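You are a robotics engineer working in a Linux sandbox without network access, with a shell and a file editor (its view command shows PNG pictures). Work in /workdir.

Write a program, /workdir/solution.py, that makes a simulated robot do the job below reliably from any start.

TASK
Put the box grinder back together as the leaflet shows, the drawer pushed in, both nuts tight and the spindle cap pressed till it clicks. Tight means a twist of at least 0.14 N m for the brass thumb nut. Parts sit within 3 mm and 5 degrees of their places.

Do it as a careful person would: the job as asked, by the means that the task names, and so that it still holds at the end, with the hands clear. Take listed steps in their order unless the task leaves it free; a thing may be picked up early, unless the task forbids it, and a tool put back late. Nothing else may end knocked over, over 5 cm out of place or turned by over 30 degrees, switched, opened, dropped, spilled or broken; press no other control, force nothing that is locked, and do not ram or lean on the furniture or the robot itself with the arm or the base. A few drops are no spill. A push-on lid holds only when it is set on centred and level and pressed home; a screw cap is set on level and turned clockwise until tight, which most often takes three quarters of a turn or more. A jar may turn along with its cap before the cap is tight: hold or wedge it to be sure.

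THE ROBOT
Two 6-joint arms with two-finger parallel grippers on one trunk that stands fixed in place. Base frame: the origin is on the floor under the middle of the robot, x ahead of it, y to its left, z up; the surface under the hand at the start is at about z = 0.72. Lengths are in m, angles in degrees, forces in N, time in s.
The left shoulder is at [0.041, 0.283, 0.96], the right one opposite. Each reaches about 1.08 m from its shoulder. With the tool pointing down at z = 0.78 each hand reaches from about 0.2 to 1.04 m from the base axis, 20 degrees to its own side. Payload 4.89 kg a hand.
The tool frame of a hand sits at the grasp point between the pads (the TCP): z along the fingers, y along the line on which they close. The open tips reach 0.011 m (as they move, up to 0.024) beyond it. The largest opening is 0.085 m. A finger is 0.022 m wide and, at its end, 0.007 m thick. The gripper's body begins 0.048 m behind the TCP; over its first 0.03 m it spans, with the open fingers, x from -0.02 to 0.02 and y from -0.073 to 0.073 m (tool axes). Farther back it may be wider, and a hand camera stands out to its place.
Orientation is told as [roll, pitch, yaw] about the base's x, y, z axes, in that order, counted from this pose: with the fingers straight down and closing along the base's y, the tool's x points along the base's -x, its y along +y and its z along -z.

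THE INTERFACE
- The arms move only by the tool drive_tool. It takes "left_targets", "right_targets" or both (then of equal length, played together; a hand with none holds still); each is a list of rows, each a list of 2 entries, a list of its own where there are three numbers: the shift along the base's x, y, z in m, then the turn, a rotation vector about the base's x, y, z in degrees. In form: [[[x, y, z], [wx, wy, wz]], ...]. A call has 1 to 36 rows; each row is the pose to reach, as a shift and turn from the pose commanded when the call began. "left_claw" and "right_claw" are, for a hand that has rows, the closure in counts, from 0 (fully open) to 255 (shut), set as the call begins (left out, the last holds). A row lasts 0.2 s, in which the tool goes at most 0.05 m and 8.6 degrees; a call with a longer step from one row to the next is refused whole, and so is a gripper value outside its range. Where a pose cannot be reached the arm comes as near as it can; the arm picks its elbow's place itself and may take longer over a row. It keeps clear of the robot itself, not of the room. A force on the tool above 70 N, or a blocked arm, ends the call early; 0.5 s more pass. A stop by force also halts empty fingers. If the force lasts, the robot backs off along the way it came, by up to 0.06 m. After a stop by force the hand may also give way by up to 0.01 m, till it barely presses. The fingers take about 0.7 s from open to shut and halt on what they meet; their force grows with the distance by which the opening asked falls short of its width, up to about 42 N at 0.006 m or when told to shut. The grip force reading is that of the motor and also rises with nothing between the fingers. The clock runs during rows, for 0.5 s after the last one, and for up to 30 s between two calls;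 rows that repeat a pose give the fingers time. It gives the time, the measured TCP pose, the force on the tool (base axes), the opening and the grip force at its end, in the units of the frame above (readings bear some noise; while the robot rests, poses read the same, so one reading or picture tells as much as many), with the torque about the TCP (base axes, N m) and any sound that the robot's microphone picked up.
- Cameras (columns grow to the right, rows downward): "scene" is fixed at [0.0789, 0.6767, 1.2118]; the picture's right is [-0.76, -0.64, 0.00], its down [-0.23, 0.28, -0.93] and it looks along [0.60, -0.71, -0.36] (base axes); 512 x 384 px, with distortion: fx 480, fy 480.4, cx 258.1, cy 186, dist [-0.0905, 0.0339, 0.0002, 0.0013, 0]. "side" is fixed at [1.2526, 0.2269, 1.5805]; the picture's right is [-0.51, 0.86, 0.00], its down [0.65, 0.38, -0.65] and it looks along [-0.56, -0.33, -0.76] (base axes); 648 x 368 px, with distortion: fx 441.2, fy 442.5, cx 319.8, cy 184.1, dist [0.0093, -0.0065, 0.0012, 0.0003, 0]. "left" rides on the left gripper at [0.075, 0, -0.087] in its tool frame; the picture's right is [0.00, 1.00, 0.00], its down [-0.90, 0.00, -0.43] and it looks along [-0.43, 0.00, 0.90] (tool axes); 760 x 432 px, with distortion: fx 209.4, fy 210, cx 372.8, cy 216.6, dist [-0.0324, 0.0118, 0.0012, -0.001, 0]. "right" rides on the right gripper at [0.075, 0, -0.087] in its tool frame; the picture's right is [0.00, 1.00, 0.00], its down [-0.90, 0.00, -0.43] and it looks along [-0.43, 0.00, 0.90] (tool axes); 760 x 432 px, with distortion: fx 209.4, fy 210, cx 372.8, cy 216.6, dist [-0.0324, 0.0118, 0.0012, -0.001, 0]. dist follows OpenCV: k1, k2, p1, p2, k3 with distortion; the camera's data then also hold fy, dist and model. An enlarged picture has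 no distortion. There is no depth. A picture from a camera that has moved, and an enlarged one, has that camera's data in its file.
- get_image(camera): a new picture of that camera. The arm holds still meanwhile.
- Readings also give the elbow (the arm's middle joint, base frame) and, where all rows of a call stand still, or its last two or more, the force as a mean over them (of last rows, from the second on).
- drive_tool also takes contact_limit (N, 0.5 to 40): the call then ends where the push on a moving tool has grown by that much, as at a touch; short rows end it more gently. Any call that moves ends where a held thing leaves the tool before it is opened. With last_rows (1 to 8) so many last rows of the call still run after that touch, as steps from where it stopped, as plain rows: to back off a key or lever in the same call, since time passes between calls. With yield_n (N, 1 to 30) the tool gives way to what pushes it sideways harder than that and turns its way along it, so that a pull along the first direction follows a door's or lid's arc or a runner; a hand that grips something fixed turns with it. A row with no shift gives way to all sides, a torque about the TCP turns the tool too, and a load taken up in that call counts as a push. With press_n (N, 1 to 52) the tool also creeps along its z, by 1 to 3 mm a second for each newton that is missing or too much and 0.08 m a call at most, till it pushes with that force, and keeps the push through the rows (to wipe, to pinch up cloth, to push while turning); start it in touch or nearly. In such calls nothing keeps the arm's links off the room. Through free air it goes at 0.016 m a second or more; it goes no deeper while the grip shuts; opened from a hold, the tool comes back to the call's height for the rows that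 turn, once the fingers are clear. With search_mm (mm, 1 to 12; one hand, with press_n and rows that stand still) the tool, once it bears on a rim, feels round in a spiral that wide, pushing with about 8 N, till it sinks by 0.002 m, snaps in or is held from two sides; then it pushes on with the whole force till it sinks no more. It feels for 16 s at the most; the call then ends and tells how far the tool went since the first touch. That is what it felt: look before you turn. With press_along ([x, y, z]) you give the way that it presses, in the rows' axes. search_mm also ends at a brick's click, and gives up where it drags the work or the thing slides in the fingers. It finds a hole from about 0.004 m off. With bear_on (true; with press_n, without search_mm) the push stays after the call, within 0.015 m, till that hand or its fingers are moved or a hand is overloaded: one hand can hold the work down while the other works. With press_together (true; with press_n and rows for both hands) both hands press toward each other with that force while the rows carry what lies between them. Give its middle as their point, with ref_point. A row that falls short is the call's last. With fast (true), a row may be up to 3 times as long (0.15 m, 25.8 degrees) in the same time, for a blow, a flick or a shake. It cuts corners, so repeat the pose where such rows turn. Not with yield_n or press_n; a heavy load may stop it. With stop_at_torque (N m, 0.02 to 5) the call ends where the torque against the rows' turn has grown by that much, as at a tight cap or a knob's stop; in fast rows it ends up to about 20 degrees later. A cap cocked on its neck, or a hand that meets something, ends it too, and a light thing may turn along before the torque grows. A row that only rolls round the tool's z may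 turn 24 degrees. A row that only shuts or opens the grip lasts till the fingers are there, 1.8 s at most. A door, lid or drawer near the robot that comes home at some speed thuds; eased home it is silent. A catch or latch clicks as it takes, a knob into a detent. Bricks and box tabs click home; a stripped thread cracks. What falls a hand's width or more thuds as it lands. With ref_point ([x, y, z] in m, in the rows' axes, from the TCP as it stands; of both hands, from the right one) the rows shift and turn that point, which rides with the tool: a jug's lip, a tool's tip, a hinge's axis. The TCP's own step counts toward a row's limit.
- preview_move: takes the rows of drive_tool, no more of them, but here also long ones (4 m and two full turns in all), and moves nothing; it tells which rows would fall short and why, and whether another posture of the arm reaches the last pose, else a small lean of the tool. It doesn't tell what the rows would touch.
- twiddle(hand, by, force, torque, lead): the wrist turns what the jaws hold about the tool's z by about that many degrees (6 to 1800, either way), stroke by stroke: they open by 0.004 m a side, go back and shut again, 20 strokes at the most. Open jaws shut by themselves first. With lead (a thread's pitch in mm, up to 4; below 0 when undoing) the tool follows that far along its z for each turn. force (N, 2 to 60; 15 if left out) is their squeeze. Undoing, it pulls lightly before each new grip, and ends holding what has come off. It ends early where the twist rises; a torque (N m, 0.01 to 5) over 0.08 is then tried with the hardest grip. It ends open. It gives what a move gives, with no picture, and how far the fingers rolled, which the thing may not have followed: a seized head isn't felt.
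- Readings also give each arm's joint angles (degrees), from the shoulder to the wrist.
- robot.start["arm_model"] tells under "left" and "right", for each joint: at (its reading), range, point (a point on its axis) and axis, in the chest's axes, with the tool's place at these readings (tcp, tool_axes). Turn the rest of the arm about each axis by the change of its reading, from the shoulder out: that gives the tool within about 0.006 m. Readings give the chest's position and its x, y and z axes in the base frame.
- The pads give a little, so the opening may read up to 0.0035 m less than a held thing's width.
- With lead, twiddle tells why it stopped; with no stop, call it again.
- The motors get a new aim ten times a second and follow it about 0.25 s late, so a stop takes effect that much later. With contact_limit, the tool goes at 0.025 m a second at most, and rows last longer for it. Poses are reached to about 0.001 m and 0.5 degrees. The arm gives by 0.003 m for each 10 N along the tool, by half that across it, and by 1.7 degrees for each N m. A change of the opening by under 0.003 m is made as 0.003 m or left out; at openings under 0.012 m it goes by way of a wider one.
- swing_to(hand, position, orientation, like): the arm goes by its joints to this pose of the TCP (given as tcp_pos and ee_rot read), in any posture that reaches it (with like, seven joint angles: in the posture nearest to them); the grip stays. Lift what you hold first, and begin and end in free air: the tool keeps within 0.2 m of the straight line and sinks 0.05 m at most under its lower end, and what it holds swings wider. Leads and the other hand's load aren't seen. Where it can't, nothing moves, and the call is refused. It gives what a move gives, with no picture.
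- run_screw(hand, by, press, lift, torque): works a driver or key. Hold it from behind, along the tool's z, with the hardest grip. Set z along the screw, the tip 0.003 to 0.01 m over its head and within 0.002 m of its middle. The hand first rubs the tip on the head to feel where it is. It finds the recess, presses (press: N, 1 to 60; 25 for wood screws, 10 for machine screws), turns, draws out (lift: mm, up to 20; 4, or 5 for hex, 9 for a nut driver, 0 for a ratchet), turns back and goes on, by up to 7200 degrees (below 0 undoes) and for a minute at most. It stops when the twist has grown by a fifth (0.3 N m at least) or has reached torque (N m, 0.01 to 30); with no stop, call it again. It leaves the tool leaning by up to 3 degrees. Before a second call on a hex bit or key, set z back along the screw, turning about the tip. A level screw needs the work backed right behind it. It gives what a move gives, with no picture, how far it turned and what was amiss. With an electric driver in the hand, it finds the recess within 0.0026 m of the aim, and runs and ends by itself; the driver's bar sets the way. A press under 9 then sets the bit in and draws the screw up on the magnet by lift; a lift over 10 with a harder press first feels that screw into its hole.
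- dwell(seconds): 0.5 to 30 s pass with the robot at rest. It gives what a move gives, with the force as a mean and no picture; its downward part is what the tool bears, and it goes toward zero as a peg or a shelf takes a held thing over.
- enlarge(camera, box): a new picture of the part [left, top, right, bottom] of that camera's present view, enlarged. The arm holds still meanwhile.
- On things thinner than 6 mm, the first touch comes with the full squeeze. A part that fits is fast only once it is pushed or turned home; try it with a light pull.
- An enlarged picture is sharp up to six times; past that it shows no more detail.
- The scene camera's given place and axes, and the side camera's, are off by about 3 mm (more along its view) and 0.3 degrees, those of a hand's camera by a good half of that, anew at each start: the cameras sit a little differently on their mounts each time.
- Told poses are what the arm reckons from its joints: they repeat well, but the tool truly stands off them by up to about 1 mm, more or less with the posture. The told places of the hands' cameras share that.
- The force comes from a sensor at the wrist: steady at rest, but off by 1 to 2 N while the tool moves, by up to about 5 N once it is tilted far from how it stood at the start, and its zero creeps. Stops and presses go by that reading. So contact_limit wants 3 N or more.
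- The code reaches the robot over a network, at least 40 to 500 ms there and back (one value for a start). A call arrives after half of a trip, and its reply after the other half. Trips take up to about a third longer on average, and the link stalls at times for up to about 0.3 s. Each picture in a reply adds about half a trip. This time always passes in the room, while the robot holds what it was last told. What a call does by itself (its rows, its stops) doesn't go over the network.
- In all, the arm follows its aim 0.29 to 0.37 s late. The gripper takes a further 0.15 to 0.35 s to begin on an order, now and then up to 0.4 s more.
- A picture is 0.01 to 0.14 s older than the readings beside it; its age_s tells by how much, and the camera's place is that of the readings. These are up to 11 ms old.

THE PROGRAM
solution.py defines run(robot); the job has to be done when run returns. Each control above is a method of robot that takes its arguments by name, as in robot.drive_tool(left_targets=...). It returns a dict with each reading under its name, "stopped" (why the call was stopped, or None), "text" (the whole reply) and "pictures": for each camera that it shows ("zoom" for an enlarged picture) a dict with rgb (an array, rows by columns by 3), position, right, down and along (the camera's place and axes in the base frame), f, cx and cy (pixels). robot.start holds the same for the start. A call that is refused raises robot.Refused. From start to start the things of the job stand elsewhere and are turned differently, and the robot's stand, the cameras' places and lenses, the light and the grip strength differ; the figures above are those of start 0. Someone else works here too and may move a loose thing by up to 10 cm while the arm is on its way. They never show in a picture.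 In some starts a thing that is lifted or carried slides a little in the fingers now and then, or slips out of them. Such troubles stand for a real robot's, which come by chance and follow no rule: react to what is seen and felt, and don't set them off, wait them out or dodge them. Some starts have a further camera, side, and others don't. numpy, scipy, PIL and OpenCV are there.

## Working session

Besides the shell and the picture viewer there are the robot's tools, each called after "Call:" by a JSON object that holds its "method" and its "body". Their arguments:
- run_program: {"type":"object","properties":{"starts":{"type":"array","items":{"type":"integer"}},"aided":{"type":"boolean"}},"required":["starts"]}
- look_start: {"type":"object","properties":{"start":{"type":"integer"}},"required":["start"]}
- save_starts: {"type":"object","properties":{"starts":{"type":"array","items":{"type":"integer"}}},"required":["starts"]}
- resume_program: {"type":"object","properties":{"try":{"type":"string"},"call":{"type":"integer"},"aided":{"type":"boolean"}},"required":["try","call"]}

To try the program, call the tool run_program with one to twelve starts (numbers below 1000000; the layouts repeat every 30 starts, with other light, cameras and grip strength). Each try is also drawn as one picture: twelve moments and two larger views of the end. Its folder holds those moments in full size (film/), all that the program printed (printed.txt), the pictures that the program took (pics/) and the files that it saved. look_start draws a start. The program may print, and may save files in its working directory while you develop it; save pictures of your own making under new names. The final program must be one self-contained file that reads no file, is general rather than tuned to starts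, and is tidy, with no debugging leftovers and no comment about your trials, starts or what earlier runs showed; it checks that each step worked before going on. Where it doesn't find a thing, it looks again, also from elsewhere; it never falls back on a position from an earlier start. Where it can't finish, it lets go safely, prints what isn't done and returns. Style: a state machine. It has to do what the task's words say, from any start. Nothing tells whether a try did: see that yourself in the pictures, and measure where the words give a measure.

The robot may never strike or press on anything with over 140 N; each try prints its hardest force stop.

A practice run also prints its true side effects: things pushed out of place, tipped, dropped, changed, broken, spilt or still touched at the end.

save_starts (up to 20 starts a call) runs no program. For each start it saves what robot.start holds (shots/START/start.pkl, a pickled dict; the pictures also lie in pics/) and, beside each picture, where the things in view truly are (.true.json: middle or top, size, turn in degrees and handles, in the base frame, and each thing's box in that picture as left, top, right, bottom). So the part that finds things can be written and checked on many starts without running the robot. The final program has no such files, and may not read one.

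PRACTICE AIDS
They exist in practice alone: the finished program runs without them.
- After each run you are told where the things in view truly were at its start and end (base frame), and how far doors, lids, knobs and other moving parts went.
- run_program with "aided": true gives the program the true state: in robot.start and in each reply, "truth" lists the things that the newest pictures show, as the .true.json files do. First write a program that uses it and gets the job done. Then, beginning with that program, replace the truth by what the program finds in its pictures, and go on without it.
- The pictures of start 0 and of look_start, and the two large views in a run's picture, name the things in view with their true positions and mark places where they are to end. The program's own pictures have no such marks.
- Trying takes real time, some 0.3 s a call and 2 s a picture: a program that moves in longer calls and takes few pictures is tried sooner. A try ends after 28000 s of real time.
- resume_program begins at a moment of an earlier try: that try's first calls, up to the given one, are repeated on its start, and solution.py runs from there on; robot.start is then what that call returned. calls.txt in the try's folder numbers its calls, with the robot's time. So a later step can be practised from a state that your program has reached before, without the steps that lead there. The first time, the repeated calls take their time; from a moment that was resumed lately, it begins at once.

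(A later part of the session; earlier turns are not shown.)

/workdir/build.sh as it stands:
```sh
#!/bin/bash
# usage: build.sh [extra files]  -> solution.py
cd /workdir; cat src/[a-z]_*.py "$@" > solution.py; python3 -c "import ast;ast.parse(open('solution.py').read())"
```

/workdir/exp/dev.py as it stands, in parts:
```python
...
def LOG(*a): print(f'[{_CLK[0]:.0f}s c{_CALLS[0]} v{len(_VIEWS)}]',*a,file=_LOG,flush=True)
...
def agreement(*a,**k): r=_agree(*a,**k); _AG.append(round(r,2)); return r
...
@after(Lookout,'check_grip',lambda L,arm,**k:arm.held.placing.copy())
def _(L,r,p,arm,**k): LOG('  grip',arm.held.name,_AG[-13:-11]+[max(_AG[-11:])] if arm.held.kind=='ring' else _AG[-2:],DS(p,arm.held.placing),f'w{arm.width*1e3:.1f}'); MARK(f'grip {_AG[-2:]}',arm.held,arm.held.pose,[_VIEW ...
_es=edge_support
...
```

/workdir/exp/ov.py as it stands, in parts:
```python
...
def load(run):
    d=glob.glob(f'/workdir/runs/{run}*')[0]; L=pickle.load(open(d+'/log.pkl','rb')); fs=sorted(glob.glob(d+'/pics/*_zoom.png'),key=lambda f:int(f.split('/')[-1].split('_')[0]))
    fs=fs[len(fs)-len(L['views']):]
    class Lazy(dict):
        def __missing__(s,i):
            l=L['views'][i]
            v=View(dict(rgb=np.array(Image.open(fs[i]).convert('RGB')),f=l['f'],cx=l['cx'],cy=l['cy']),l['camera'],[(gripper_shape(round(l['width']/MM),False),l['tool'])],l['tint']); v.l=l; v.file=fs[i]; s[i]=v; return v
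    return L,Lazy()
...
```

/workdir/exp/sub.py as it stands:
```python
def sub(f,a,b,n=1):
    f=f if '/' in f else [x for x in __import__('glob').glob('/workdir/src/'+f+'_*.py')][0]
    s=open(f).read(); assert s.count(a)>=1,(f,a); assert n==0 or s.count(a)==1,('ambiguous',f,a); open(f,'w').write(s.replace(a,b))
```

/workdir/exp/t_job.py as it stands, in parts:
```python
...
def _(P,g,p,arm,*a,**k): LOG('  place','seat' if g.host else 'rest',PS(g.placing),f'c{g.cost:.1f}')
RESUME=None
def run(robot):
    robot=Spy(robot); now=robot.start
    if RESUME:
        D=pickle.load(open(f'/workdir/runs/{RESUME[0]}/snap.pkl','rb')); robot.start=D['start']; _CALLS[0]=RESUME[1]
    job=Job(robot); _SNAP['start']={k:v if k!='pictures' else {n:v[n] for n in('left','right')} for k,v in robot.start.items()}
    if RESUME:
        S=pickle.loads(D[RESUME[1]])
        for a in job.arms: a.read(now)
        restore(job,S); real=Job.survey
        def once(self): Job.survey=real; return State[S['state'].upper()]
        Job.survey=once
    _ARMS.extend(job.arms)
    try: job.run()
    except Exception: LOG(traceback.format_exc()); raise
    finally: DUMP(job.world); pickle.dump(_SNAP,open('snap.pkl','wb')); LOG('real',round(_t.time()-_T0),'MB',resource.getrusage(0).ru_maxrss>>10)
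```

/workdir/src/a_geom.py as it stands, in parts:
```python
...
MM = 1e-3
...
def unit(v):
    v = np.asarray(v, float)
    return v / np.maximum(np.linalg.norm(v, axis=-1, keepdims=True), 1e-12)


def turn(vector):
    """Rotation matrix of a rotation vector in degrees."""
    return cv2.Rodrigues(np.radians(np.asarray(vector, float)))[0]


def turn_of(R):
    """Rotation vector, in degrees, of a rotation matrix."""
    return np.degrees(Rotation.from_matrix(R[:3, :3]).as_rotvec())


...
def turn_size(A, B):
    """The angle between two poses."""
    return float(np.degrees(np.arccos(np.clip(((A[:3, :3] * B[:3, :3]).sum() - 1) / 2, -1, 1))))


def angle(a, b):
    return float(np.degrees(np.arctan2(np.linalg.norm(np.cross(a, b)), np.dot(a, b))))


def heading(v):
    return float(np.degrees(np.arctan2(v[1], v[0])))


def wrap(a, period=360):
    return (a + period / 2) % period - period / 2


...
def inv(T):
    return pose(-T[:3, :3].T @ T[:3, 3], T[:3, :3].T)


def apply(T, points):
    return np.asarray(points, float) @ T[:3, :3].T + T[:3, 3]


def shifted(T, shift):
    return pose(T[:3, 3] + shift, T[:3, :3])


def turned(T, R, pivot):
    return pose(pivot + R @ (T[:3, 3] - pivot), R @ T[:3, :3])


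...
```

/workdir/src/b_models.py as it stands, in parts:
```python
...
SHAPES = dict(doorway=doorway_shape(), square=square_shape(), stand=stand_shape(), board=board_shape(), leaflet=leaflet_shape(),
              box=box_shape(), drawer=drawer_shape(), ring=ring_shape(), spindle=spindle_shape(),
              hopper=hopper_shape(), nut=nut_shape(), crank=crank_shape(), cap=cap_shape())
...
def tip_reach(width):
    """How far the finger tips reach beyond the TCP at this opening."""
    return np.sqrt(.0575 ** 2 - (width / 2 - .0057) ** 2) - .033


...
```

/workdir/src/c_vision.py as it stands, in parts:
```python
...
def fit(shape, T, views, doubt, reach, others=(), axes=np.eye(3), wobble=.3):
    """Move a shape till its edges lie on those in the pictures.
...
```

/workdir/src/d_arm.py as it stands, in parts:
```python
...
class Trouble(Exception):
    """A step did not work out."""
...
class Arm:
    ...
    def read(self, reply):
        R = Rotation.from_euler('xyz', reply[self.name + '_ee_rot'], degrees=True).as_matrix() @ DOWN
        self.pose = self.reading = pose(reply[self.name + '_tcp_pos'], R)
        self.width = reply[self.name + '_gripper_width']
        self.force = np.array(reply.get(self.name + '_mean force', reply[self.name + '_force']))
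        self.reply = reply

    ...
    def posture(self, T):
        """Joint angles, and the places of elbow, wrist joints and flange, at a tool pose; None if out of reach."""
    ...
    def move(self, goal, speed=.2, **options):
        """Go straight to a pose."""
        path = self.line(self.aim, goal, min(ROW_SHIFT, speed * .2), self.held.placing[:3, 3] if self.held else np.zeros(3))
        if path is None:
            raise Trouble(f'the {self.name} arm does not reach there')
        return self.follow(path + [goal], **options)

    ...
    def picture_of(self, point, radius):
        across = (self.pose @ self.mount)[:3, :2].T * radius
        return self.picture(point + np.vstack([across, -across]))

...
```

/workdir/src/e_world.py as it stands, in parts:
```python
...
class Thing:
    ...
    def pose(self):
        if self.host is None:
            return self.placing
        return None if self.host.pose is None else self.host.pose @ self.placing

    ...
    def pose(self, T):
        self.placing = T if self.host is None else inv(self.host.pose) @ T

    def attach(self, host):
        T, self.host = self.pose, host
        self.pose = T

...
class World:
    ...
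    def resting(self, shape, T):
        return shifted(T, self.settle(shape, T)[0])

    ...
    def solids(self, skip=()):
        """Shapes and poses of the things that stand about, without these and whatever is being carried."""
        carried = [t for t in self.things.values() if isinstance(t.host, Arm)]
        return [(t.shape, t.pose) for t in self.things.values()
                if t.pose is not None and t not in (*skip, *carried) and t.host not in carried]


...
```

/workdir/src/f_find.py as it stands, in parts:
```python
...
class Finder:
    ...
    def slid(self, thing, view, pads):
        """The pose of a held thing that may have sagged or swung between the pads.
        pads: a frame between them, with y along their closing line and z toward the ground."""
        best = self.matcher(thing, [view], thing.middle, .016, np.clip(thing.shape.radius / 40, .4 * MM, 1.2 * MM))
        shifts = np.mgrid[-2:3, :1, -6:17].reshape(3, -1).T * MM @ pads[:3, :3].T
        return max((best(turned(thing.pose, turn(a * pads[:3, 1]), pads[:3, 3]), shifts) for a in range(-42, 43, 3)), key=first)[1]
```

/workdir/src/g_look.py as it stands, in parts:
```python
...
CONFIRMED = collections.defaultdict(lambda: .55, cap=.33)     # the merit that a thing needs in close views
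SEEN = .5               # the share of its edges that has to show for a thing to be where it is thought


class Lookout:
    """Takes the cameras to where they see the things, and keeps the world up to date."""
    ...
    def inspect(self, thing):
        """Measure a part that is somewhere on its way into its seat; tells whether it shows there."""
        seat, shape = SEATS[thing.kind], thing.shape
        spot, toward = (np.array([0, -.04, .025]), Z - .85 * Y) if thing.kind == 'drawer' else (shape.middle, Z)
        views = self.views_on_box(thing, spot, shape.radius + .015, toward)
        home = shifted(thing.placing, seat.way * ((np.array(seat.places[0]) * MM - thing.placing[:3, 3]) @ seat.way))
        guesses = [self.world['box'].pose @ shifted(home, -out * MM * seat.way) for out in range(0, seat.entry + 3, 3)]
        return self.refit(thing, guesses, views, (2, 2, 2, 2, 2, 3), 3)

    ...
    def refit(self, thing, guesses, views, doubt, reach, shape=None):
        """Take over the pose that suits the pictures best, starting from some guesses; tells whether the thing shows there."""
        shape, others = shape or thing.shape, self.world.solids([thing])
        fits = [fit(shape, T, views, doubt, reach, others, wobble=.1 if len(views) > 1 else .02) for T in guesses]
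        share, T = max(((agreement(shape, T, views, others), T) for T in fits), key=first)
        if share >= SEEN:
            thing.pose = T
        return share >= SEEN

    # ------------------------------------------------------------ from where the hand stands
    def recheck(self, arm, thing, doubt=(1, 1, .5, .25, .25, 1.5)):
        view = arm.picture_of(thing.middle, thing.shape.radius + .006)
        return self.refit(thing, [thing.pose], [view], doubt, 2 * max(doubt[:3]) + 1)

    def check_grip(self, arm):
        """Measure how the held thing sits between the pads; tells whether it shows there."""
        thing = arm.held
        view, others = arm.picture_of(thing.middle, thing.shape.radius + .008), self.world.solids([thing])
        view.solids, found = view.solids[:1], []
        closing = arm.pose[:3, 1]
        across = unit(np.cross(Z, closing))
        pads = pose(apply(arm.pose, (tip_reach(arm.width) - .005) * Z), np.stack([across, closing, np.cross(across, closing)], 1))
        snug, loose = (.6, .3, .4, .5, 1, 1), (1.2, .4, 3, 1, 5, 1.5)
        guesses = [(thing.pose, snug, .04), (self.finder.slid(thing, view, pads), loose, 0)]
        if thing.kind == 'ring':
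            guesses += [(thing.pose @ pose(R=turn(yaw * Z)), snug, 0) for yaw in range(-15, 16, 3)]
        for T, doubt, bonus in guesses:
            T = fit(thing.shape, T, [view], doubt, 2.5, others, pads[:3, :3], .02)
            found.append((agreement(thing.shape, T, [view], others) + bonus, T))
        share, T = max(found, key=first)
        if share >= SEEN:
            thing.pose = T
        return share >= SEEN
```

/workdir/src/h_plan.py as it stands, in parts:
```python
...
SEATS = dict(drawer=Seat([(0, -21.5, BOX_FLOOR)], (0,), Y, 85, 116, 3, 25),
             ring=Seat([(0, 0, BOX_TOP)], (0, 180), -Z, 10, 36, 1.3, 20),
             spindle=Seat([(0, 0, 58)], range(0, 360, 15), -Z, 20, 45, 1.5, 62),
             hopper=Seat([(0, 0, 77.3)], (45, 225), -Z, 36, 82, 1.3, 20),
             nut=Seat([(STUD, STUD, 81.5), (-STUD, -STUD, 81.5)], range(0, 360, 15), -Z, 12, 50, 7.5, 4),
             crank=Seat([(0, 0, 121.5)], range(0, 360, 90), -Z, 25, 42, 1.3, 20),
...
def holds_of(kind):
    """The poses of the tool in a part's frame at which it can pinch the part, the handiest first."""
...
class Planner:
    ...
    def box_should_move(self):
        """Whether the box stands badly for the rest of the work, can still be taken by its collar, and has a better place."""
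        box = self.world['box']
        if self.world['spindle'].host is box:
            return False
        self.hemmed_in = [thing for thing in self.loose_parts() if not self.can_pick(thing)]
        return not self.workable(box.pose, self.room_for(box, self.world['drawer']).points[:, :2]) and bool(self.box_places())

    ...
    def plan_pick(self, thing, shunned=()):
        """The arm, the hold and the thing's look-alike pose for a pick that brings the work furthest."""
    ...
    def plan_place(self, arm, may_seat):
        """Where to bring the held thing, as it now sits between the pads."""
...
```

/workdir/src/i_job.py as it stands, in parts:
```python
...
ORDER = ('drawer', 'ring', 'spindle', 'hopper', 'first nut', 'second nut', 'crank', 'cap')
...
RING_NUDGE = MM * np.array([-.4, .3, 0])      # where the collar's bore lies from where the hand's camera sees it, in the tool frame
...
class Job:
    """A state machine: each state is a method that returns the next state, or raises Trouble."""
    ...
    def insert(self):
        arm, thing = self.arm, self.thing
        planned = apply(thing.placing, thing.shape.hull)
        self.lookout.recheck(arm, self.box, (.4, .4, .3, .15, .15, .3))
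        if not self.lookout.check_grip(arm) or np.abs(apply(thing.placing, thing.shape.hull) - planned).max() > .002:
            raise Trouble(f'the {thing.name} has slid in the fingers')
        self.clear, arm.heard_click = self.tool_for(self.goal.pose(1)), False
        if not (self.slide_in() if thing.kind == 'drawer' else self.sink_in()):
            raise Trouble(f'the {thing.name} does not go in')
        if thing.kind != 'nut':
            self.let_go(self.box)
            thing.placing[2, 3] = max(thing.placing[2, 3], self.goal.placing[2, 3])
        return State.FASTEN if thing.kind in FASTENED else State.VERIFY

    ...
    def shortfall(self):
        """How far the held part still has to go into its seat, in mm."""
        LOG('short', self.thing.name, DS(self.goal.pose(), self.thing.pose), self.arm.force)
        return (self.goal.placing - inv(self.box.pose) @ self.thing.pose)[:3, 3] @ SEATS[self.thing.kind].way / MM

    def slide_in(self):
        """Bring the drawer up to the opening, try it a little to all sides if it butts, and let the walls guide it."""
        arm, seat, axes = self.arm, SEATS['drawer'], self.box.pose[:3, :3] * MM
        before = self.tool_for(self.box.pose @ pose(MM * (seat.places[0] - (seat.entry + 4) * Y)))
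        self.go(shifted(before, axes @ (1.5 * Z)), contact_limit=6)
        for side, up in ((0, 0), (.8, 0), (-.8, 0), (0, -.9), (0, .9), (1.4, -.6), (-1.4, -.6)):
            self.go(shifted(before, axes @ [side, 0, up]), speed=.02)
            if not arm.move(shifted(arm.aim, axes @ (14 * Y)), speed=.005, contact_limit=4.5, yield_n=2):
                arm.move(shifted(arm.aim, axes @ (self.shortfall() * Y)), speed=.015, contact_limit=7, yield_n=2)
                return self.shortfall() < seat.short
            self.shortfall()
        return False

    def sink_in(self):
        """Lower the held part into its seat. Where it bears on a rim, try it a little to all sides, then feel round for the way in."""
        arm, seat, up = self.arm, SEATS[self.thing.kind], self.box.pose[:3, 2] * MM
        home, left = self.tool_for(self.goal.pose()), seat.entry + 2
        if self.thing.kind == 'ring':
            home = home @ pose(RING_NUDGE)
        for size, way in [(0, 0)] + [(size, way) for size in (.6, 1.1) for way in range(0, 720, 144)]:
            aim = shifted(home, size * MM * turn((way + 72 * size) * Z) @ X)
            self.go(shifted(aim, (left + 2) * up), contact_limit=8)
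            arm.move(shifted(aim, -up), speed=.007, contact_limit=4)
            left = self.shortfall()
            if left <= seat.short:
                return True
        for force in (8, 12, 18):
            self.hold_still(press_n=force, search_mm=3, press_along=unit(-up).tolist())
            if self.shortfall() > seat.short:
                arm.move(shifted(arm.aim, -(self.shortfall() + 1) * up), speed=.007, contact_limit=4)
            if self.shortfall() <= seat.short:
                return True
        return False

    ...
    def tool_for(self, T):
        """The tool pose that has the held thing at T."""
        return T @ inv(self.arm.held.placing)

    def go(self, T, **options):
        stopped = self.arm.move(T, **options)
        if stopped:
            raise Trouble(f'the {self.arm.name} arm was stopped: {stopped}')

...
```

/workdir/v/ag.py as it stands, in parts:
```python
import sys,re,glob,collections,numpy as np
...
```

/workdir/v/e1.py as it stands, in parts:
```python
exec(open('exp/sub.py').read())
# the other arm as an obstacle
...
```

```bash
cd /workdir && python3 - <<'E'
exec(open('exp/sub.py').read())
sub('g',"""SEEN = .5               # the share of its edges that has to show for a thing to be where it is thought
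""","""SEEN = collections.defaultdict(lambda: .56, hopper=.8, ring=.72, cap=.5)    # the share of its edges that has to show
TURNABLE = ('ring', 'hopper', 'crank')      # parts that may roll round their upright axis, and look different then
""")
sub('g',"""        guesses = [self.world['box'].pose @ shifted(home, -out * MM * seat.way) for out in range(0, seat.entry + 3, 3)]
""","""        guesses = [self.world['box'].pose @ shifted(home, -out * MM * seat.way) @ pose(R=turn(yaw * Z))
                   for out in range(0, seat.entry + 3, 3) for yaw in (range(-24, 25, 4) if thing.kind in TURNABLE else (0,))]
""")
sub('g',"""        share, T = max(((agreement(shape, T, views, others), T) for T in fits), key=first)
        if share >= SEEN:
            thing.pose = T
        return share >= SEEN
""","""        return self.accept(thing, *max(((agreement(shape, T, views, others), T) for T in fits), key=first))

    @staticmethod
    def accept(thing, share, T):
        if share >= SEEN[thing.kind]:
            thing.pose = T
        return share >= SEEN[thing.kind]
""")
s=open('src/g_look.py').read(); i=s.index("    def check_grip")
s=s[:i]+'''    def check_grip(self, arm):
        """Measure how the held thing sits between the pads; tells whether it shows there."""
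        thing = arm.held
        view, others = arm.picture_of(thing.middle, thing.shape.radius + .008), self.world.solids([thing])
        view.solids = view.solids[:1]
        closing = arm.pose[:3, 1]
        across = unit(np.cross(Z, closing))
        pads = pose(apply(arm.pose, (tip_reach(arm.width) - .005) * Z), np.stack([across, closing, np.cross(across, closing)], 1))

        def fitted(T, doubt=(.6, .3, .4, .5, 1, 1)):
            T = fit(thing.shape, T, [view], doubt, 2.5, others, pads[:3, :3], .02)
            return agreement(thing.shape, T, [view], others), T

        def better(known, changed):
            return changed if changed[0] > known[0] + .035 else known

        loose = (1.2, .4, 3, 1, 5, 1.5)
        best = better(fitted(thing.pose), fitted(self.finder.slid(thing, view, pads), loose))
        if thing.kind in TURNABLE:
            rolled = [turned(T, turn(a * T[:3, 2]), pads[:3, 3]) for T in (thing.pose, best[1]) for a in range(-30, 31, 3)]
            best = better(best, fitted(max(map(fitted, rolled), key=first)[1]))
        return self.accept(thing, *best)
'''
open('src/g_look.py','w').write(s)
E
cat > v/t_roll.py <<'E'
import sys,time
exec(open('/workdir/exp/ov.py').read().split("if __name__")[0])
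def DS(A,B): return f'd{(B-A)[:3,3]*1e3} r{turn_of(B[:3,:3]@A[:3,:3].T)}'
class A: pass
for run in sys.argv[1:]:
    L,V=load(run); prev={}
    for t,kind,T,ids,others in L['fits']:
        if t.startswith('grip') and kind in ('hopper','ring','crank'):
            v=V[ids[0]]; l=v.l; W=World(); arm=A(); arm.pose=l['tool']; arm.width=l['width']
            th=W[kind]; th.pose=T; arm.held=th; arm.picture_of=lambda *a:v
            W.solids=lambda skip=():[(SHAPES[k],P) for k,P in others]; W.board=L['board']
            lo=Lookout(None,W,[arm]); t0=time.time(); sh=[]
            acc=lo.accept; lo.accept=lambda th,s,T:(sh.append(s),acc(th,s,T))[1]
            ok=lo.check_grip(arm)
            ch=turn_size(T,th.pose)
            print(run,ids[0],kind,t,ok,round(sh[0],2),DS(T,th.pose),f'{time.time()-t0:.1f}s','<<<<' if ch>2 else '')
E
python3 v/t_roll.py 030_start76 030_start86 028_start75 030_start82 030_start89 028_start70
```

```text
030_start76 39 ring grip [0.67, 0.67] True 0.88 d[ 0.04 -0.03 -0.06] r[-0.03 -0.07 -0.  ] 1.1s 
030_start76 42 ring grip [0.74, 0.75] True 0.91 d[-0.02  0.02  0.03] r[ 0.03  0.03 -0.  ] 1.4s 
030_start76 57 hopper grip [0.95, 0.96] True 0.96 d[-0.03  0.01  0.11] r[ 0.02 -0.03 -0.01] 1.3s 
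030_start76 60 hopper grip [0.65, 0.65] True 0.93 d[ 0.2  -0.29 -1.23] r[-0.12  0.02 -6.02] 1.7s <<<<
030_start76 92 crank grip [0.92, 0.93] True 0.92 d[-0.02  0.01  0.03] r[ 0.02  0.09 -0.02] 1.2s 
030_start76 95 crank grip [0.92, 0.92] True 0.92 d[ 0.01 -0.01  0.01] r[ 0.01  0.02 -0.02] 1.8s 
030_start86 35 ring grip [0.67, 0.69] True 0.87 d[ 0.03 -0.   -0.03] r[-0.   -0.06 -0.  ] 1.1s 
030_start86 38 ring grip [0.79, 0.79] True 0.92 d[-0.   -0.01  0.02] r[-0.01 -0.   -0.06] 1.5s 
030_start86 53 hopper grip [0.96, 0.96] True 0.96 d[ 0.01 -0.01 -0.02] r[ 0.01 -0.01 -0.02] 1.3s 
030_start86 56 hopper grip [0.75, 0.73] True 0.94 d[ 0.05 -0.04 -0.65] r[ 0.24 -0.14 -3.32] 1.8s <<<<
030_start86 88 crank grip [0.93, 0.93] True 0.93 d[0.01 0.06 0.03] r[0.01 0.03 0.04] 1.2s 
030_start86 91 crank grip [0.93, 0.64] True 0.93 d[ 0.11  0.14 -0.2 ] r[ 0.37 -0.21  0.01] 1.9s 
028_start75 36 ring grip [0.68, 0.67] True 0.88 d[-0.02  0.    0.03] r[0.05 0.02 0.01] 1.0s 
028_start75 39 ring grip [0.73, 0.71] True 0.88 d[-0.03  0.    0.03] r[ 0.    0.03 -0.  ] 1.5s 
028_start75 54 hopper grip [0.96, 0.96] True 0.96 d[ 0.   -0.04  0.01] r[-0.06 -0.   -0.03] 1.2s 
028_start75 57 hopper grip [0.95, 0.95] True 0.95 d[-0.   -0.01  0.  ] r[-0.02 -0.01 -0.01] 1.6s 
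030_start82 45 ring grip [0.71, 0.69] True 0.88 d[ 0.06  0.04 -0.09] r[ 0.03 -0.04  0.04] 1.0s 
030_start82 48 ring grip [0.79, 0.78] True 0.95 d[-0.   -0.    0.01] r[-0.    0.02  0.  ] 1.5s 
030_start82 63 hopper grip [0.97, 0.97] True 0.97 d[ 0.09 -0.06 -0.11] r[-0.1  -0.05 -0.04] 1.2s 
030_start82 66 hopper grip [0.91, 0.72] True 0.95 d[ 0.07 -0.02 -0.61] r[0.16 0.04 0.14] 1.6s 
030_start82 67 hopper grip [0.95, 0.96] True 0.96 d[ 0.08 -0.09 -0.34] r[ 0.   -0.01  0.02] 1.7s 
030_start82 70 hopper grip [0.96, 0.96] True 0.96 d[ 0.05 -0.1  -0.19] r[-0.04 -0.02 -0.01] 1.7s 
030_start82 117 crank grip [0.92, 0.91] True 0.92 d[ 0.03  0.04 -0.04] r[ 0.09 -0.02  0.13] 1.3s 
030_start82 118 crank grip [0.92, 0.92] True 0.92 d[ 0.01  0.03 -0.02] r[0.02 0.08 0.03] 1.2s 
030_start82 126 crank grip [0.92, 0.92] True 0.92 d[ 0.01 -0.01  0.02] r[-0.03 -0.   -0.  ] 1.1s 
030_start82 129 crank grip [0.92, 0.92] True 0.92 d[-0.   -0.01  0.03] r[-0.03 -0.02  0.01] 1.9s 
030_start89 41 ring grip [0.74, 0.73] True 0.87 d[ 0.04 -0.02 -0.06] r[-0.03 -0.06 -0.01] 1.1s 
030_start89 44 ring grip [0.76, 0.75] True 0.89 d[-0.01  0.    0.01] r[-0.01  0.02 -0.01] 1.5s 
030_start89 59 hopper grip [0.97, 0.97] True 0.97 d[ 0.02  0.   -0.04] r[ 0.01 -0.01 -0.  ] 1.2s 
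030_start89 62 hopper grip [0.96, 0.96] True 0.96 d[ 0.02  0.   -0.04] r[-0.  0.  0.] 1.7s 
030_start89 110 crank grip [0.9, 0.89] True 0.89 d[ 0.03  0.03 -0.02] r[0.07 0.08 0.06] 1.3s 
030_start89 111 crank grip [0.9, 0.91] True 0.9 d[ 0.01  0.01 -0.  ] r[ 0.03 -0.03  0.04] 1.3s 
030_start89 119 crank grip [0.92, 0.93] True 0.92 d[ 0.02 -0.11 -0.13] r[-0.05  0.01 -0.02] 1.0s 
030_start89 122 crank grip [0.94, 0.94] True 0.94 d[ 0.02 -0.04 -0.06] r[-0.05  0.05  0.  ] 1.3s 
028_start70 36 ring grip [0.77, 0.77] True 0.9 d[ 0.    0.05 -0.08] r[0.02 0.03 0.03] 1.2s 
028_start70 39 ring grip [0.53, 0.52] True 0.89 d[-0.02  0.    0.03] r[ 0.    0.01 -0.  ] 1.5s 
028_start70 40 ring grip [0.74, 0.72] True 0.88 d[-0. -0.  0.] r[-0.   -0.   -0.01] 1.5s 
028_start70 43 ring grip [0.72, 0.72] True 0.88 d[ 0.01  0.   -0.  ] r[ 0.01 -0.01 -0.  ] 1.5s 
028_start70 65 hopper grip [0.69, 0.9] True 0.91 d[-0.02  0.26  0.02] r[0.35 0.01 0.29] 1.3s 
028_start70 68 hopper grip [0.91, 0.91] True 0.91 d[-0.02  0.1  -0.03] r[0.18 0.04 0.07] 1.8s 
028_start70 117 crank grip [0.92, 0.93] True 0.92 d[ 0.02 -0.09 -0.06] r[ 0.09 -0.04  0.1 ] 1.0s 
028_start70 120 crank grip [0.94, 0.93] True 0.94 d[-0.    0.01  0.01] r[ 0.08  0.14 -0.  ] 1.4s 
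```

```bash
cd /workdir && for r in 028_start75 030_start76 030_start86 030_start87; do echo "== $r"; awk '/## insert hopper/{p=1} p{print} /## choose/{if(p)exit}' runs/$r/log.txt | cut -c1-210 | head -24; done
```

```text
== 028_start75
[234s c139 v56] ## insert hopper
[234s c140 v57]   refit box True 0.95 d[-0.2  -0.21 -0.04] r[ 0.01  0.   -0.03]
[234s c141 v58]   grip hopper [0.95, 0.95] d[ 0.1  -0.02 -0.  ] r[0.05 0.13 0.06] w16.8
[241s c143 v58]     drive_tool {'contact_limit': 4} | stopped in row 19 (left hand): touch
[241s c143 v58] short hopper d[ 0.4   0.21 17.97] r[-0.05  0.05  0.04] [ 0.  -0.7  1.2]
[244s c145 v58]     drive_tool {'contact_limit': 4} | stopped in row 5 (left hand): touch
[244s c145 v58] short hopper d[-0.4  -0.79 17.87] r[-0.05  0.05  0.04] [-0.4 -0.5  0.5]
[247s c147 v58]     drive_tool {'contact_limit': 4} | stopped in row 5 (left hand): touch
[247s c147 v58] short hopper d[ 0.89  0.64 17.97] r[ 0.28 -0.33  0.04] [ 0.  -1.4  0.7]
[249s c149 v58]     drive_tool {'contact_limit': 4} | stopped in row 4 (left hand): touch
[249s c149 v58] short hopper d[-0.6   0.21 17.87] r[-0.05  0.05  0.04] [-0.2 -0.3  0.5]
[252s c151 v58]     drive_tool {'contact_limit': 4} | stopped in row 5 (left hand): touch
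[252s c151 v58] short hopper d[ 0.2  -0.49 17.57] r[-0.05  0.05  0.04] [-0.1 -0.5  0.7]
[255s c153 v58]     drive_tool {'contact_limit': 4} | stopped in row 5 (left hand): touch
[255s c153 v58] short hopper d[-0.1   0.51 17.87] r[-0.05  0.05  0.04] [-0.1 -0.7  0.7]
[257s c155 v58]     drive_tool {'contact_limit': 4} | stopped in row 4 (left hand): touch
[257s c155 v58] short hopper d[ 0.   -0.69 17.77] r[-0.05  0.05  0.04] [ 0.1 -0.5  0.6]
[267s c156 v58]     drive_tool {'press_n': 8, 'search_mm': 3} | the left tool went since the first touch: [0.0017, -0.0005, -0.0074] / stopped in row 2 (left hand): it sank and bears again, or is held from two 
[267s c156 v58] short hopper d[ 1.76 -1.31 10.47] r[-0.18 -0.1   0.34] [-0.59 -0.45  6.74]
[267s c156 v58] short hopper d[ 1.76 -1.31 10.47] r[-0.18 -0.1   0.34] [-0.59 -0.45  6.74]
[268s c157 v58]     drive_tool {'contact_limit': 4} | stopped in row 4 (left hand): touch
[268s c157 v58] short hopper d[ 2.   -1.3  10.37] r[-0.16 -0.24  0.24] [-0.3 -0.9  1.2]
[273s c158 v58]     drive_tool {'press_n': 12, 'search_mm': 3} | the left tool went since the first touch: [-0.0014, -0.0001, -0.0148] / stopped in row 2 (left hand): it sank and bears again, or is held from tw
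[273s c158 v58] short hopper d[ 0.8  -1.2  -4.23] r[-0.16 -0.24  0.24] [-0.53 -0.15  6.14]
== 030_start76
[269s c151 v59] ## insert hopper
[269s c152 v60]   refit box True 0.88 d[ 0.04 -0.06  0.05] r[0.   0.   0.02]
[269s c153 v61]   grip hopper [0.65, 0.65] d[0.86 0.05 0.75] r[0.11 0.23 1.  ] w16.8
[277s c155 v61]     drive_tool {'contact_limit': 4} | stopped in row 20 (left hand): touch
[277s c155 v61] short hopper d[ 0.2  -0.11 16.84] r[-0.18 -0.02 -0.01] [-0.1  0.4  1.3]
[280s c157 v61]     drive_tool {'contact_limit': 4} | stopped in row 5 (left hand): touch
[280s c157 v61] short hopper d[ 0.19 -0.05 16.74] r[-0.22 -0.11 -0.01] [0.  0.2 0.5]
[282s c159 v61]     drive_tool {'contact_limit': 4} | stopped in row 5 (left hand): touch
[282s c159 v61] short hopper d[-0.11  0.27 16.85] r[ 0.31  0.09 -0.01] [-0.5  0.4  0.6]
[285s c161 v61]     drive_tool {'contact_limit': 4} | stopped in row 5 (left hand): touch
[285s c161 v61] short hopper d[ 0.19  0.47 16.85] r[ 0.31  0.09 -0.01] [-0.1  0.8  1. ]
[288s c163 v61]     drive_tool {'contact_limit': 4} | stopped in row 5 (left hand): touch
[288s c163 v61] short hopper d[-0.01  0.45 16.64] r[-0.22 -0.11 -0.01] [-0.2  0.3  0.5]
[291s c165 v61]     drive_tool {'contact_limit': 4} | stopped in row 5 (left hand): touch
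[291s c165 v61] short hopper d[-0.41 -0.95 16.64] r[-0.22 -0.11 -0.01] [-0.3  0.2  0.9]
[294s c167 v61]     drive_tool {'contact_limit': 4} | stopped in row 5 (left hand): touch
[294s c167 v61] short hopper d[ 0.29  0.97 16.75] r[ 0.31  0.09 -0.01] [-0.2  0.1  0.4]
[297s c169 v61]     drive_tool {'contact_limit': 4} | stopped in row 5 (left hand): touch
[297s c169 v61] short hopper d[-1.42 -0.32 16.85] r[-0.19  0.2  -0.01] [0.2 0.4 0.7]
[299s c171 v61]     drive_tool {'contact_limit': 4} | stopped in row 5 (left hand): touch
[299s c171 v61] short hopper d[ 1.11 -0.18 16.84] r[ 0.06 -0.23 -0.01] [-0.3  0.5  1. ]
[302s c173 v61]     drive_tool {'contact_limit': 4} | stopped in row 5 (left hand): touch
[302s c173 v61] short hopper d[-0.52  0.98 16.65] r[-0.19  0.2  -0.01] [-0.1  0.2  0.7]
[305s c175 v61]     drive_tool {'contact_limit': 4} | stopped in row 5 (left hand): touch
== 030_start86
[246s c145 v55] ## insert hopper
[246s c146 v56]   refit box True 0.89 d[ 0.1  -0.03  0.03] r[0.   0.01 0.  ]
[246s c147 v57]   grip hopper [0.75, 0.73] d[0.44 0.01 0.6 ] r[0.1  0.06 0.24] w16.7
[254s c149 v57]     drive_tool {'contact_limit': 4} | stopped in row 21 (left hand): touch
[254s c149 v57] short hopper d[ 0.21  0.26 16.31] r[0.   0.05 0.04] [-0.5  0.1  0.4]
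[257s c151 v57]     drive_tool {'contact_limit': 4} | stopped in row 5 (left hand): touch
[257s c151 v57] short hopper d[ 0.31  0.06 16.31] r[0.   0.05 0.04] [-0.2  0.1 -0.1]
[260s c153 v57]     drive_tool {'contact_limit': 4} | stopped in row 4 (left hand): touch
[260s c153 v57] short hopper d[-0.89  0.06 16.41] r[0.   0.05 0.04] [-0.5  0.8  0.8]
[262s c155 v57]     drive_tool {'contact_limit': 4} | stopped in row 5 (left hand): touch
[262s c155 v57] short hopper d[ 0.51  0.06 16.31] r[0.   0.05 0.04] [ 0.  -0.2 -0.2]
[265s c157 v57]     drive_tool {'contact_limit': 4} | stopped in row 5 (left hand): touch
[265s c157 v57] short hopper d[-0.29  0.76 16.21] r[0.   0.05 0.04] [-0.2 -0.4  0.3]
[268s c159 v57]     drive_tool {'contact_limit': 4} | stopped in row 5 (left hand): touch
[268s c159 v57] short hopper d[-0.09 -0.54 16.11] r[0.   0.05 0.04] [-0.3  0.  -0.9]
[270s c161 v57]     drive_tool {'contact_limit': 4} | stopped in row 5 (left hand): touch
[270s c161 v57] short hopper d[-0.09  0.76 16.21] r[0.   0.05 0.04] [ 0.8 -0.2  0.4]
[273s c163 v57]     drive_tool {'contact_limit': 4} | stopped in row 5 (left hand): touch
[273s c163 v57] short hopper d[-1.29 -0.74 16.31] r[0.   0.05 0.04] [-0.9  0.1  0.3]
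[276s c165 v57]     drive_tool {'contact_limit': 4} | stopped in row 5 (left hand): touch
[276s c165 v57] short hopper d[ 1.18  0.2  16.02] r[ 0.35 -0.31 -0.46] [-0.9  0.7  0.3]
[278s c167 v57]     drive_tool {'contact_limit': 4} | stopped in row 5 (left hand): touch
[278s c167 v57] short hopper d[-0.09  0.66 16.21] r[0.   0.05 0.04] [-0.4  0.2  0.1]
[281s c169 v57]     drive_tool {'contact_limit': 4} | stopped in row 5 (left hand): touch
== 030_start87
[264s c135 v54] ## insert hopper
[264s c136 v55]   refit box True 0.94 d[-0.17  0.11 -0.06] r[-0.01 -0.    0.04]
[264s c137 v56]   grip hopper [0.94, 0.94] d[ 0.04 -0.03 -0.02] r[ 0.05 -0.05 -0.09] w16.8
[274s c139 v56] short hopper d[-0.01 -0.08  0.21] r[0.09 0.11 0.19] [ 0.4 -1.   1.5]
[277s c141 v56] ## verify hopper
[277s c142 v57]   refit box True 0.94 d[ 0.23  0.25 -0.  ] r[ 0.02 -0.03 -0.01]
[277s c143 v58]   refit hopper True 0.94 (0.1 -0.0 77.7 y45.2 t0.2)
[277s c143 v58] placed hopper (0.1 -0.0 77.7 y45.2 t0.2)
[277s c143 v58] ## choose hopper
```

```bash
cd /workdir && python3 - <<'E'
exec(open('exp/sub.py').read())
sub('i',"""        planned = apply(thing.placing, thing.shape.hull)
        self.lookout.recheck(arm, self.box, (.4, .4, .3, .15, .15, .3))
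        if not self.lookout.check_grip(arm) or np.abs(apply(thing.placing, thing.shape.hull) - planned).max() > .002:
            raise Trouble(f'the {thing.name} has slid in the fingers')
""","""        self.lookout.recheck(arm, self.box, (.4, .4, .3, .15, .15, .3))
        if not self.mind_grip():
            raise Trouble(f'the {thing.name} does not show between the fingers')
""")
s=open('src/i_job.py').read(); i=s.index("    def slide_in"); j=s.index("        for force in (8, 12, 18):")
s=s[:i]+'''    def mind_grip(self):
        """Measure the grip once more; tells whether the part shows. One that has slid far needs a new plan."""
        thing = self.thing
        planned = apply(thing.placing, thing.shape.hull)
        shows = self.lookout.check_grip(self.arm)
        if np.abs(apply(thing.placing, thing.shape.hull) - planned).max() > .002:
            raise Trouble(f'the {thing.name} has slid in the fingers')
        return shows

    def slide_in(self):
        """Bring the drawer up to the opening, try it a little to all sides if it butts, and let the walls guide it."""
        arm, seat, axes = self.arm, SEATS['drawer'], self.box.pose[:3, :3] * MM
        before = self.box.pose @ pose(MM * (seat.places[0] - (seat.entry + 4) * Y))
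        self.go(self.tool_for(shifted(before, axes @ (1.5 * Z))), contact_limit=6)
        for side, up in ((0, 0), (.8, 0), (-.8, 0), (0, -.9), (0, .9), (1.4, -.6), (-1.4, -.6)):
            self.go(self.tool_for(shifted(before, axes @ [side, 0, up])), speed=.02)
            if not arm.move(shifted(arm.aim, axes @ (14 * Y)), speed=.005, contact_limit=4.5, yield_n=2):
                arm.move(shifted(arm.aim, axes @ (self.shortfall() * Y)), speed=.015, contact_limit=7, yield_n=2)
                return self.shortfall() < seat.short
            if side == 0:
                self.mind_grip()
        return False

    def sink_in(self):
        """Lower the held part into its seat. Where it bears on a rim, try it a little to all sides, then feel round for the way in."""
        arm, seat, up = self.arm, SEATS[self.thing.kind], self.box.pose[:3, 2] * MM
        nudge, left = pose(RING_NUDGE * (self.thing.kind == 'ring')), seat.entry + 2
        for size, way in [(0, 0)] + [(size, way) for size in (.6, 1.1) for way in range(0, 720, 144)]:
            aim = shifted(self.tool_for(self.goal.pose()) @ nudge, size * MM * turn((way + 72 * size) * Z) @ X)
            self.go(shifted(aim, (left + 2) * up), contact_limit=8)
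            arm.move(shifted(aim, -up), speed=.007, contact_limit=4)
            left = self.shortfall()
            if left <= seat.short:
                return True
            if size == 0 or way == 576:
                self.mind_grip()
'''+s[j:]
open('src/i_job.py','w').write(s)
sub('exp/dev.py',"LOG('  grip',arm.held.name,_AG[-13:-11]+[max(_AG[-11:])] if arm.held.kind=='ring' else _AG[-2:],","LOG('  grip',arm.held.name,_AG[-45:-43]+[_AG[-1]] if arm.held.kind in TURNABLE else _AG[-2:],")
sub('exp/t_job.py',"""    try: job.run()
""","""    try:
        job.run()
        if robot.start.get('truth') or now.get('truth'): END(robot)
""")
sub('exp/t_job.py',"RESUME=None\n","""def END(robot):
    T={}
    for cam in ('scene','left','right'):
        tr=robot.get_image(camera=cam).get('truth') or []
        for t in (tr.get('things',[]) if isinstance(tr,dict) else tr):
            if 'centre' in t: T[t['name'],tuple(t['centre'])]=t
    B=[t for t in T.values() if t['name']=='grinder box']
    if not B: return LOG('END no box')
    B=B[0]; R=turn(B['yaw']*Z)
    for t in sorted(T.values(),key=lambda t:t['name']):
        if any(k in t['name'] for k in SEATS) and t is not B: LOG('END',t['name'].split()[-1],((np.array(t['centre'])-B['centre'])@R*1e3).round(0),'yaw',round(wrap(t['yaw']-B['yaw'])),'tilt',t.get('tilt'))
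RESUME=None
""")
E
python3 -c "
import json;print(json.load(open('/workdir/shots/0/pics/000_scene.true.json')))" | cut -c1-600; sed -n 1,60p src/a_geom.py
```

```text
{'time_s': 0.0, 'things': [{'name': 'grinder box', 'centre': [0.677, -0.042, 0.775], 'size': [0.124, 0.124, 0.093], 'yaw': -23.0, 'tilt': 0, 'foot_top_z': [0.729, 0.822], 'box': [222, 200, 301, 261]}, {'name': 'grounds drawer', 'centre': [0.554, -0.185, 0.749], 'size': [0.084, 0.113, 0.045], 'yaw': -88.0, 'tilt': 10, 'foot_top_z': [0.717, 0.782], 'box': [313, 208, 369, 252]}, {'name': 'burr ring', 'centre': [0.555, 0.205, 0.735], 'size': [0.052, 0.04, 0.02], 'yaw': -66.0, 'tilt': 16, 'foot_top_z': [0.717, 0.753], 'box': [209, 302, 234, 331]}, {'name': 'burr spindle', 'centre': [0.878, -0.105, 
import collections
import contextlib
import enum
import functools
import itertools
import operator
import re

import cv2
import numpy as np
from scipy.spatial import cKDTree
from scipy.spatial.transform import Rotation

MM = 1e-3
X, Y, Z = np.eye(3)
first = operator.itemgetter(0)


# ---------------------------------------------------------------- poses (4 x 4 matrices)

def unit(v):
    v = np.asarray(v, float)
    return v / np.maximum(np.linalg.norm(v, axis=-1, keepdims=True), 1e-12)


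def turn(vector):
    """Rotation matrix of a rotation vector in degrees."""
    return cv2.Rodrigues(np.radians(np.asarray(vector, float)))[0]


def turn_of(R):
    """Rotation vector, in degrees, of a rotation matrix."""
    return np.degrees(Rotation.from_matrix(R[:3, :3]).as_rotvec())


def turn_between(a, b):
    """The shortest rotation that takes direction a to direction b."""
    axis = np.cross(a, b)
    if np.linalg.norm(axis) < 1e-9:
        return np.eye(3) if a @ b > 0 else turn(180 * unit(np.cross(a, [.6, .7, .1])))
    return turn(unit(axis) * angle(a, b))


def turn_size(A, B):
    """The angle between two poses."""
    return float(np.degrees(np.arccos(np.clip(((A[:3, :3] * B[:3, :3]).sum() - 1) / 2, -1, 1))))


def angle(a, b):
    return float(np.degrees(np.arctan2(np.linalg.norm(np.cross(a, b)), np.dot(a, b))))


def heading(v):
    return float(np.degrees(np.arctan2(v[1], v[0])))


def wrap(a, period=360):
    return (a + period / 2) % period - period / 2
```

```bash
cd /workdir && grep -n "mind_grip\|SIDE_ROOM\|TURNABLE" src/*.py exp/*.py | cut -c1-140; cat > exp/pl.py <<'E'
# offline planner test on the worlds of earlier runs, as they stood after the survey
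import sys,time; runs=sys.argv[1:]; exec(open('/workdir/exp/ov.py').read().split("if __name__")[0])
def PS(T): return f'({T[0,3]*1e3:.0f} {T[1,3]*1e3:.0f} {T[2,3]*1e3:.1f} y{heading(T[:3,0]):.0f} t{angle(T[:3,2],Z):.0f})'
class R: pass
for run in runs:
    D=pickle.load(open(f'/workdir/runs/{run}/snap.pkl','rb')); r=R(); r.start=D['start']
    S=next(S for S in (pickle.loads(D[k]) for k in sorted(k for k in D if k!='start')) if S['state']!='survey')
    job=Job(r); W=job.world; arms=job.arms; P=job.planner
    for n,(p,h,f,d) in S['things'].items(): W[n].placing=p
    W.table,W.board,W.clutter=S['world']; out=[]; t0=time.time()
    for name in (['box'] if P.box_should_move() else [])+list(ORDER):
        t=W[name]
        for k in range(4):
            try:
                arm,i,T=P.plan_pick(t); h=holds_of(t.kind)[i]; t.pose=T; arm.pose=T@h.tool; arm.width=h.width; tp=angle(arm.pose[:3,2],-Z)
                links=apply(inv(W.board),arm.posture(arm.pose)[1]); low=links[links[:,2]<.33]
                t.attach(arm); arm.held=t; g=P.plan_place(arm,True)
            except Trouble as e: out.append(f'!!{name}:{e}'); break
            arm.pose=g.pose()@h.tool
            if tp>1 or not g.host: out.append(f'{name}:{arm.name[0]} tilt{tp:.0f} {"seat" if g.host else "rest"} y{np.abs(low[:,1]).max(initial=0):.2f}')
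            t.attach(g.host); arm.held=None
            if name=='drawer' and g.host: t.placing=pose(np.array(SEATS['drawer'].places[0])*MM)
            if g.host or name=='box': t.done=name!='box'; break
            t.pose=W.resting(t.shape,t.pose)
    print(run,f'{time.time()-t0:.0f}s',' | '.join(out),flush=True)
E
timeout 560 python3 exp/pl.py 030_start85 028_start80 028_start72 028_start75 030_start84 030_start76 030_start77 030_start86 028_start66 028_start63
```

```text
src/e_world.py:7:SIDE_ROOM = .26         # the arms keep this near the board's ends, unless they are high enough to clear furniture
src/e_world.py:113:            gaps.append((SIDE_ROOM + above - beyond).min() - LINK_RADIUS)
src/g_look.py:8:TURNABLE = ('ring', 'hopper', 'crank')      # parts that may roll round their upright axis, and look different then
src/g_look.py:198:                   for out in range(0, seat.entry + 3, 3) for yaw in (range(-24, 25, 4) if thing.kind in TURNABLE else (0,
src/g_look.py:253:        if thing.kind in TURNABLE:
src/i_job.py:120:        if not self.mind_grip():
src/i_job.py:206:    def mind_grip(self):
src/i_job.py:226:                self.mind_grip()
src/i_job.py:241:                self.mind_grip()
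exp/dev.py:55:def _(L,r,p,arm,**k): LOG('  grip',arm.held.name,_AG[-45:-43]+[_AG[-1]] if arm.held.kind in TURNABLE else _AG[-2:],DS(p,arm.he
030_start85 5s box:r tilt0 rest y0.00 | spindle:r tilt7 seat y0.14 | first nut:r tilt2 seat y0.42 | second nut:r tilt1 seat y0.42 | cap:r tilt47 rest y0.48 | cap:r tilt60 rest y0.22
028_start80 15s ring:l tilt23 seat y0.52 | spindle:r tilt15 rest y0.22 | spindle:l tilt37 seat y0.39 | first nut:r tilt8 seat y0.41 | second nut:r tilt2 seat y0.50 | crank:r tilt2 rest y0.41 | crank:l tilt45 rest y0.41
028_start72 11s box:l tilt0 rest y0.07 | spindle:l tilt9 rest y0.28 | spindle:r tilt37 seat y0.37 | first nut:r tilt3 seat y0.44 | second nut:r tilt4 seat y0.46
028_start75 12s box:l tilt0 rest y0.03 | first nut:r tilt4 seat y0.41 | second nut:r tilt0 rest y0.47 | second nut:r tilt45 rest y0.32
030_start84 2s box:l tilt0 rest y0.03 | spindle:l tilt8 seat y0.22 | first nut:r tilt2 seat y0.47 | second nut:r tilt1 seat y0.39 | crank:r tilt8 seat y0.47
030_start76 2s drawer:r tilt20 rest y0.30 | second nut:r tilt1 seat y0.51 | cap:r tilt1 seat y0.41
030_start77 2s box:l tilt0 rest y0.00 | second nut:r tilt1 seat y0.42
030_start86 1s drawer:l tilt13 seat y0.21 | spindle:l tilt8 seat y0.09 | first nut:r tilt1 seat y0.42
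028_start66 9s drawer:r tilt7 seat y0.33 | ring:l tilt25 seat y0.30 | spindle:r tilt16 rest y0.25 | spindle:r tilt37 seat y0.08 | first nut:r tilt2 seat y0.38 | second nut:r tilt4 seat y0.36 | cap:r tilt2 seat y0.46
028_start63 1s box:r tilt0 rest y0.04 | drawer:r tilt11 seat y0.33 | ring:l tilt20 seat y0.26 | spindle:l tilt15 seat y0.17 | first nut:r tilt1 seat y0.49 | second nut:r tilt1 seat y0.48 | cap:r tilt2 seat y0.45
```

```bash
cd /workdir && ./build.sh exp/dev.py exp/t_job.py && wc -l solution.py
```

```text
2264 solution.py
```

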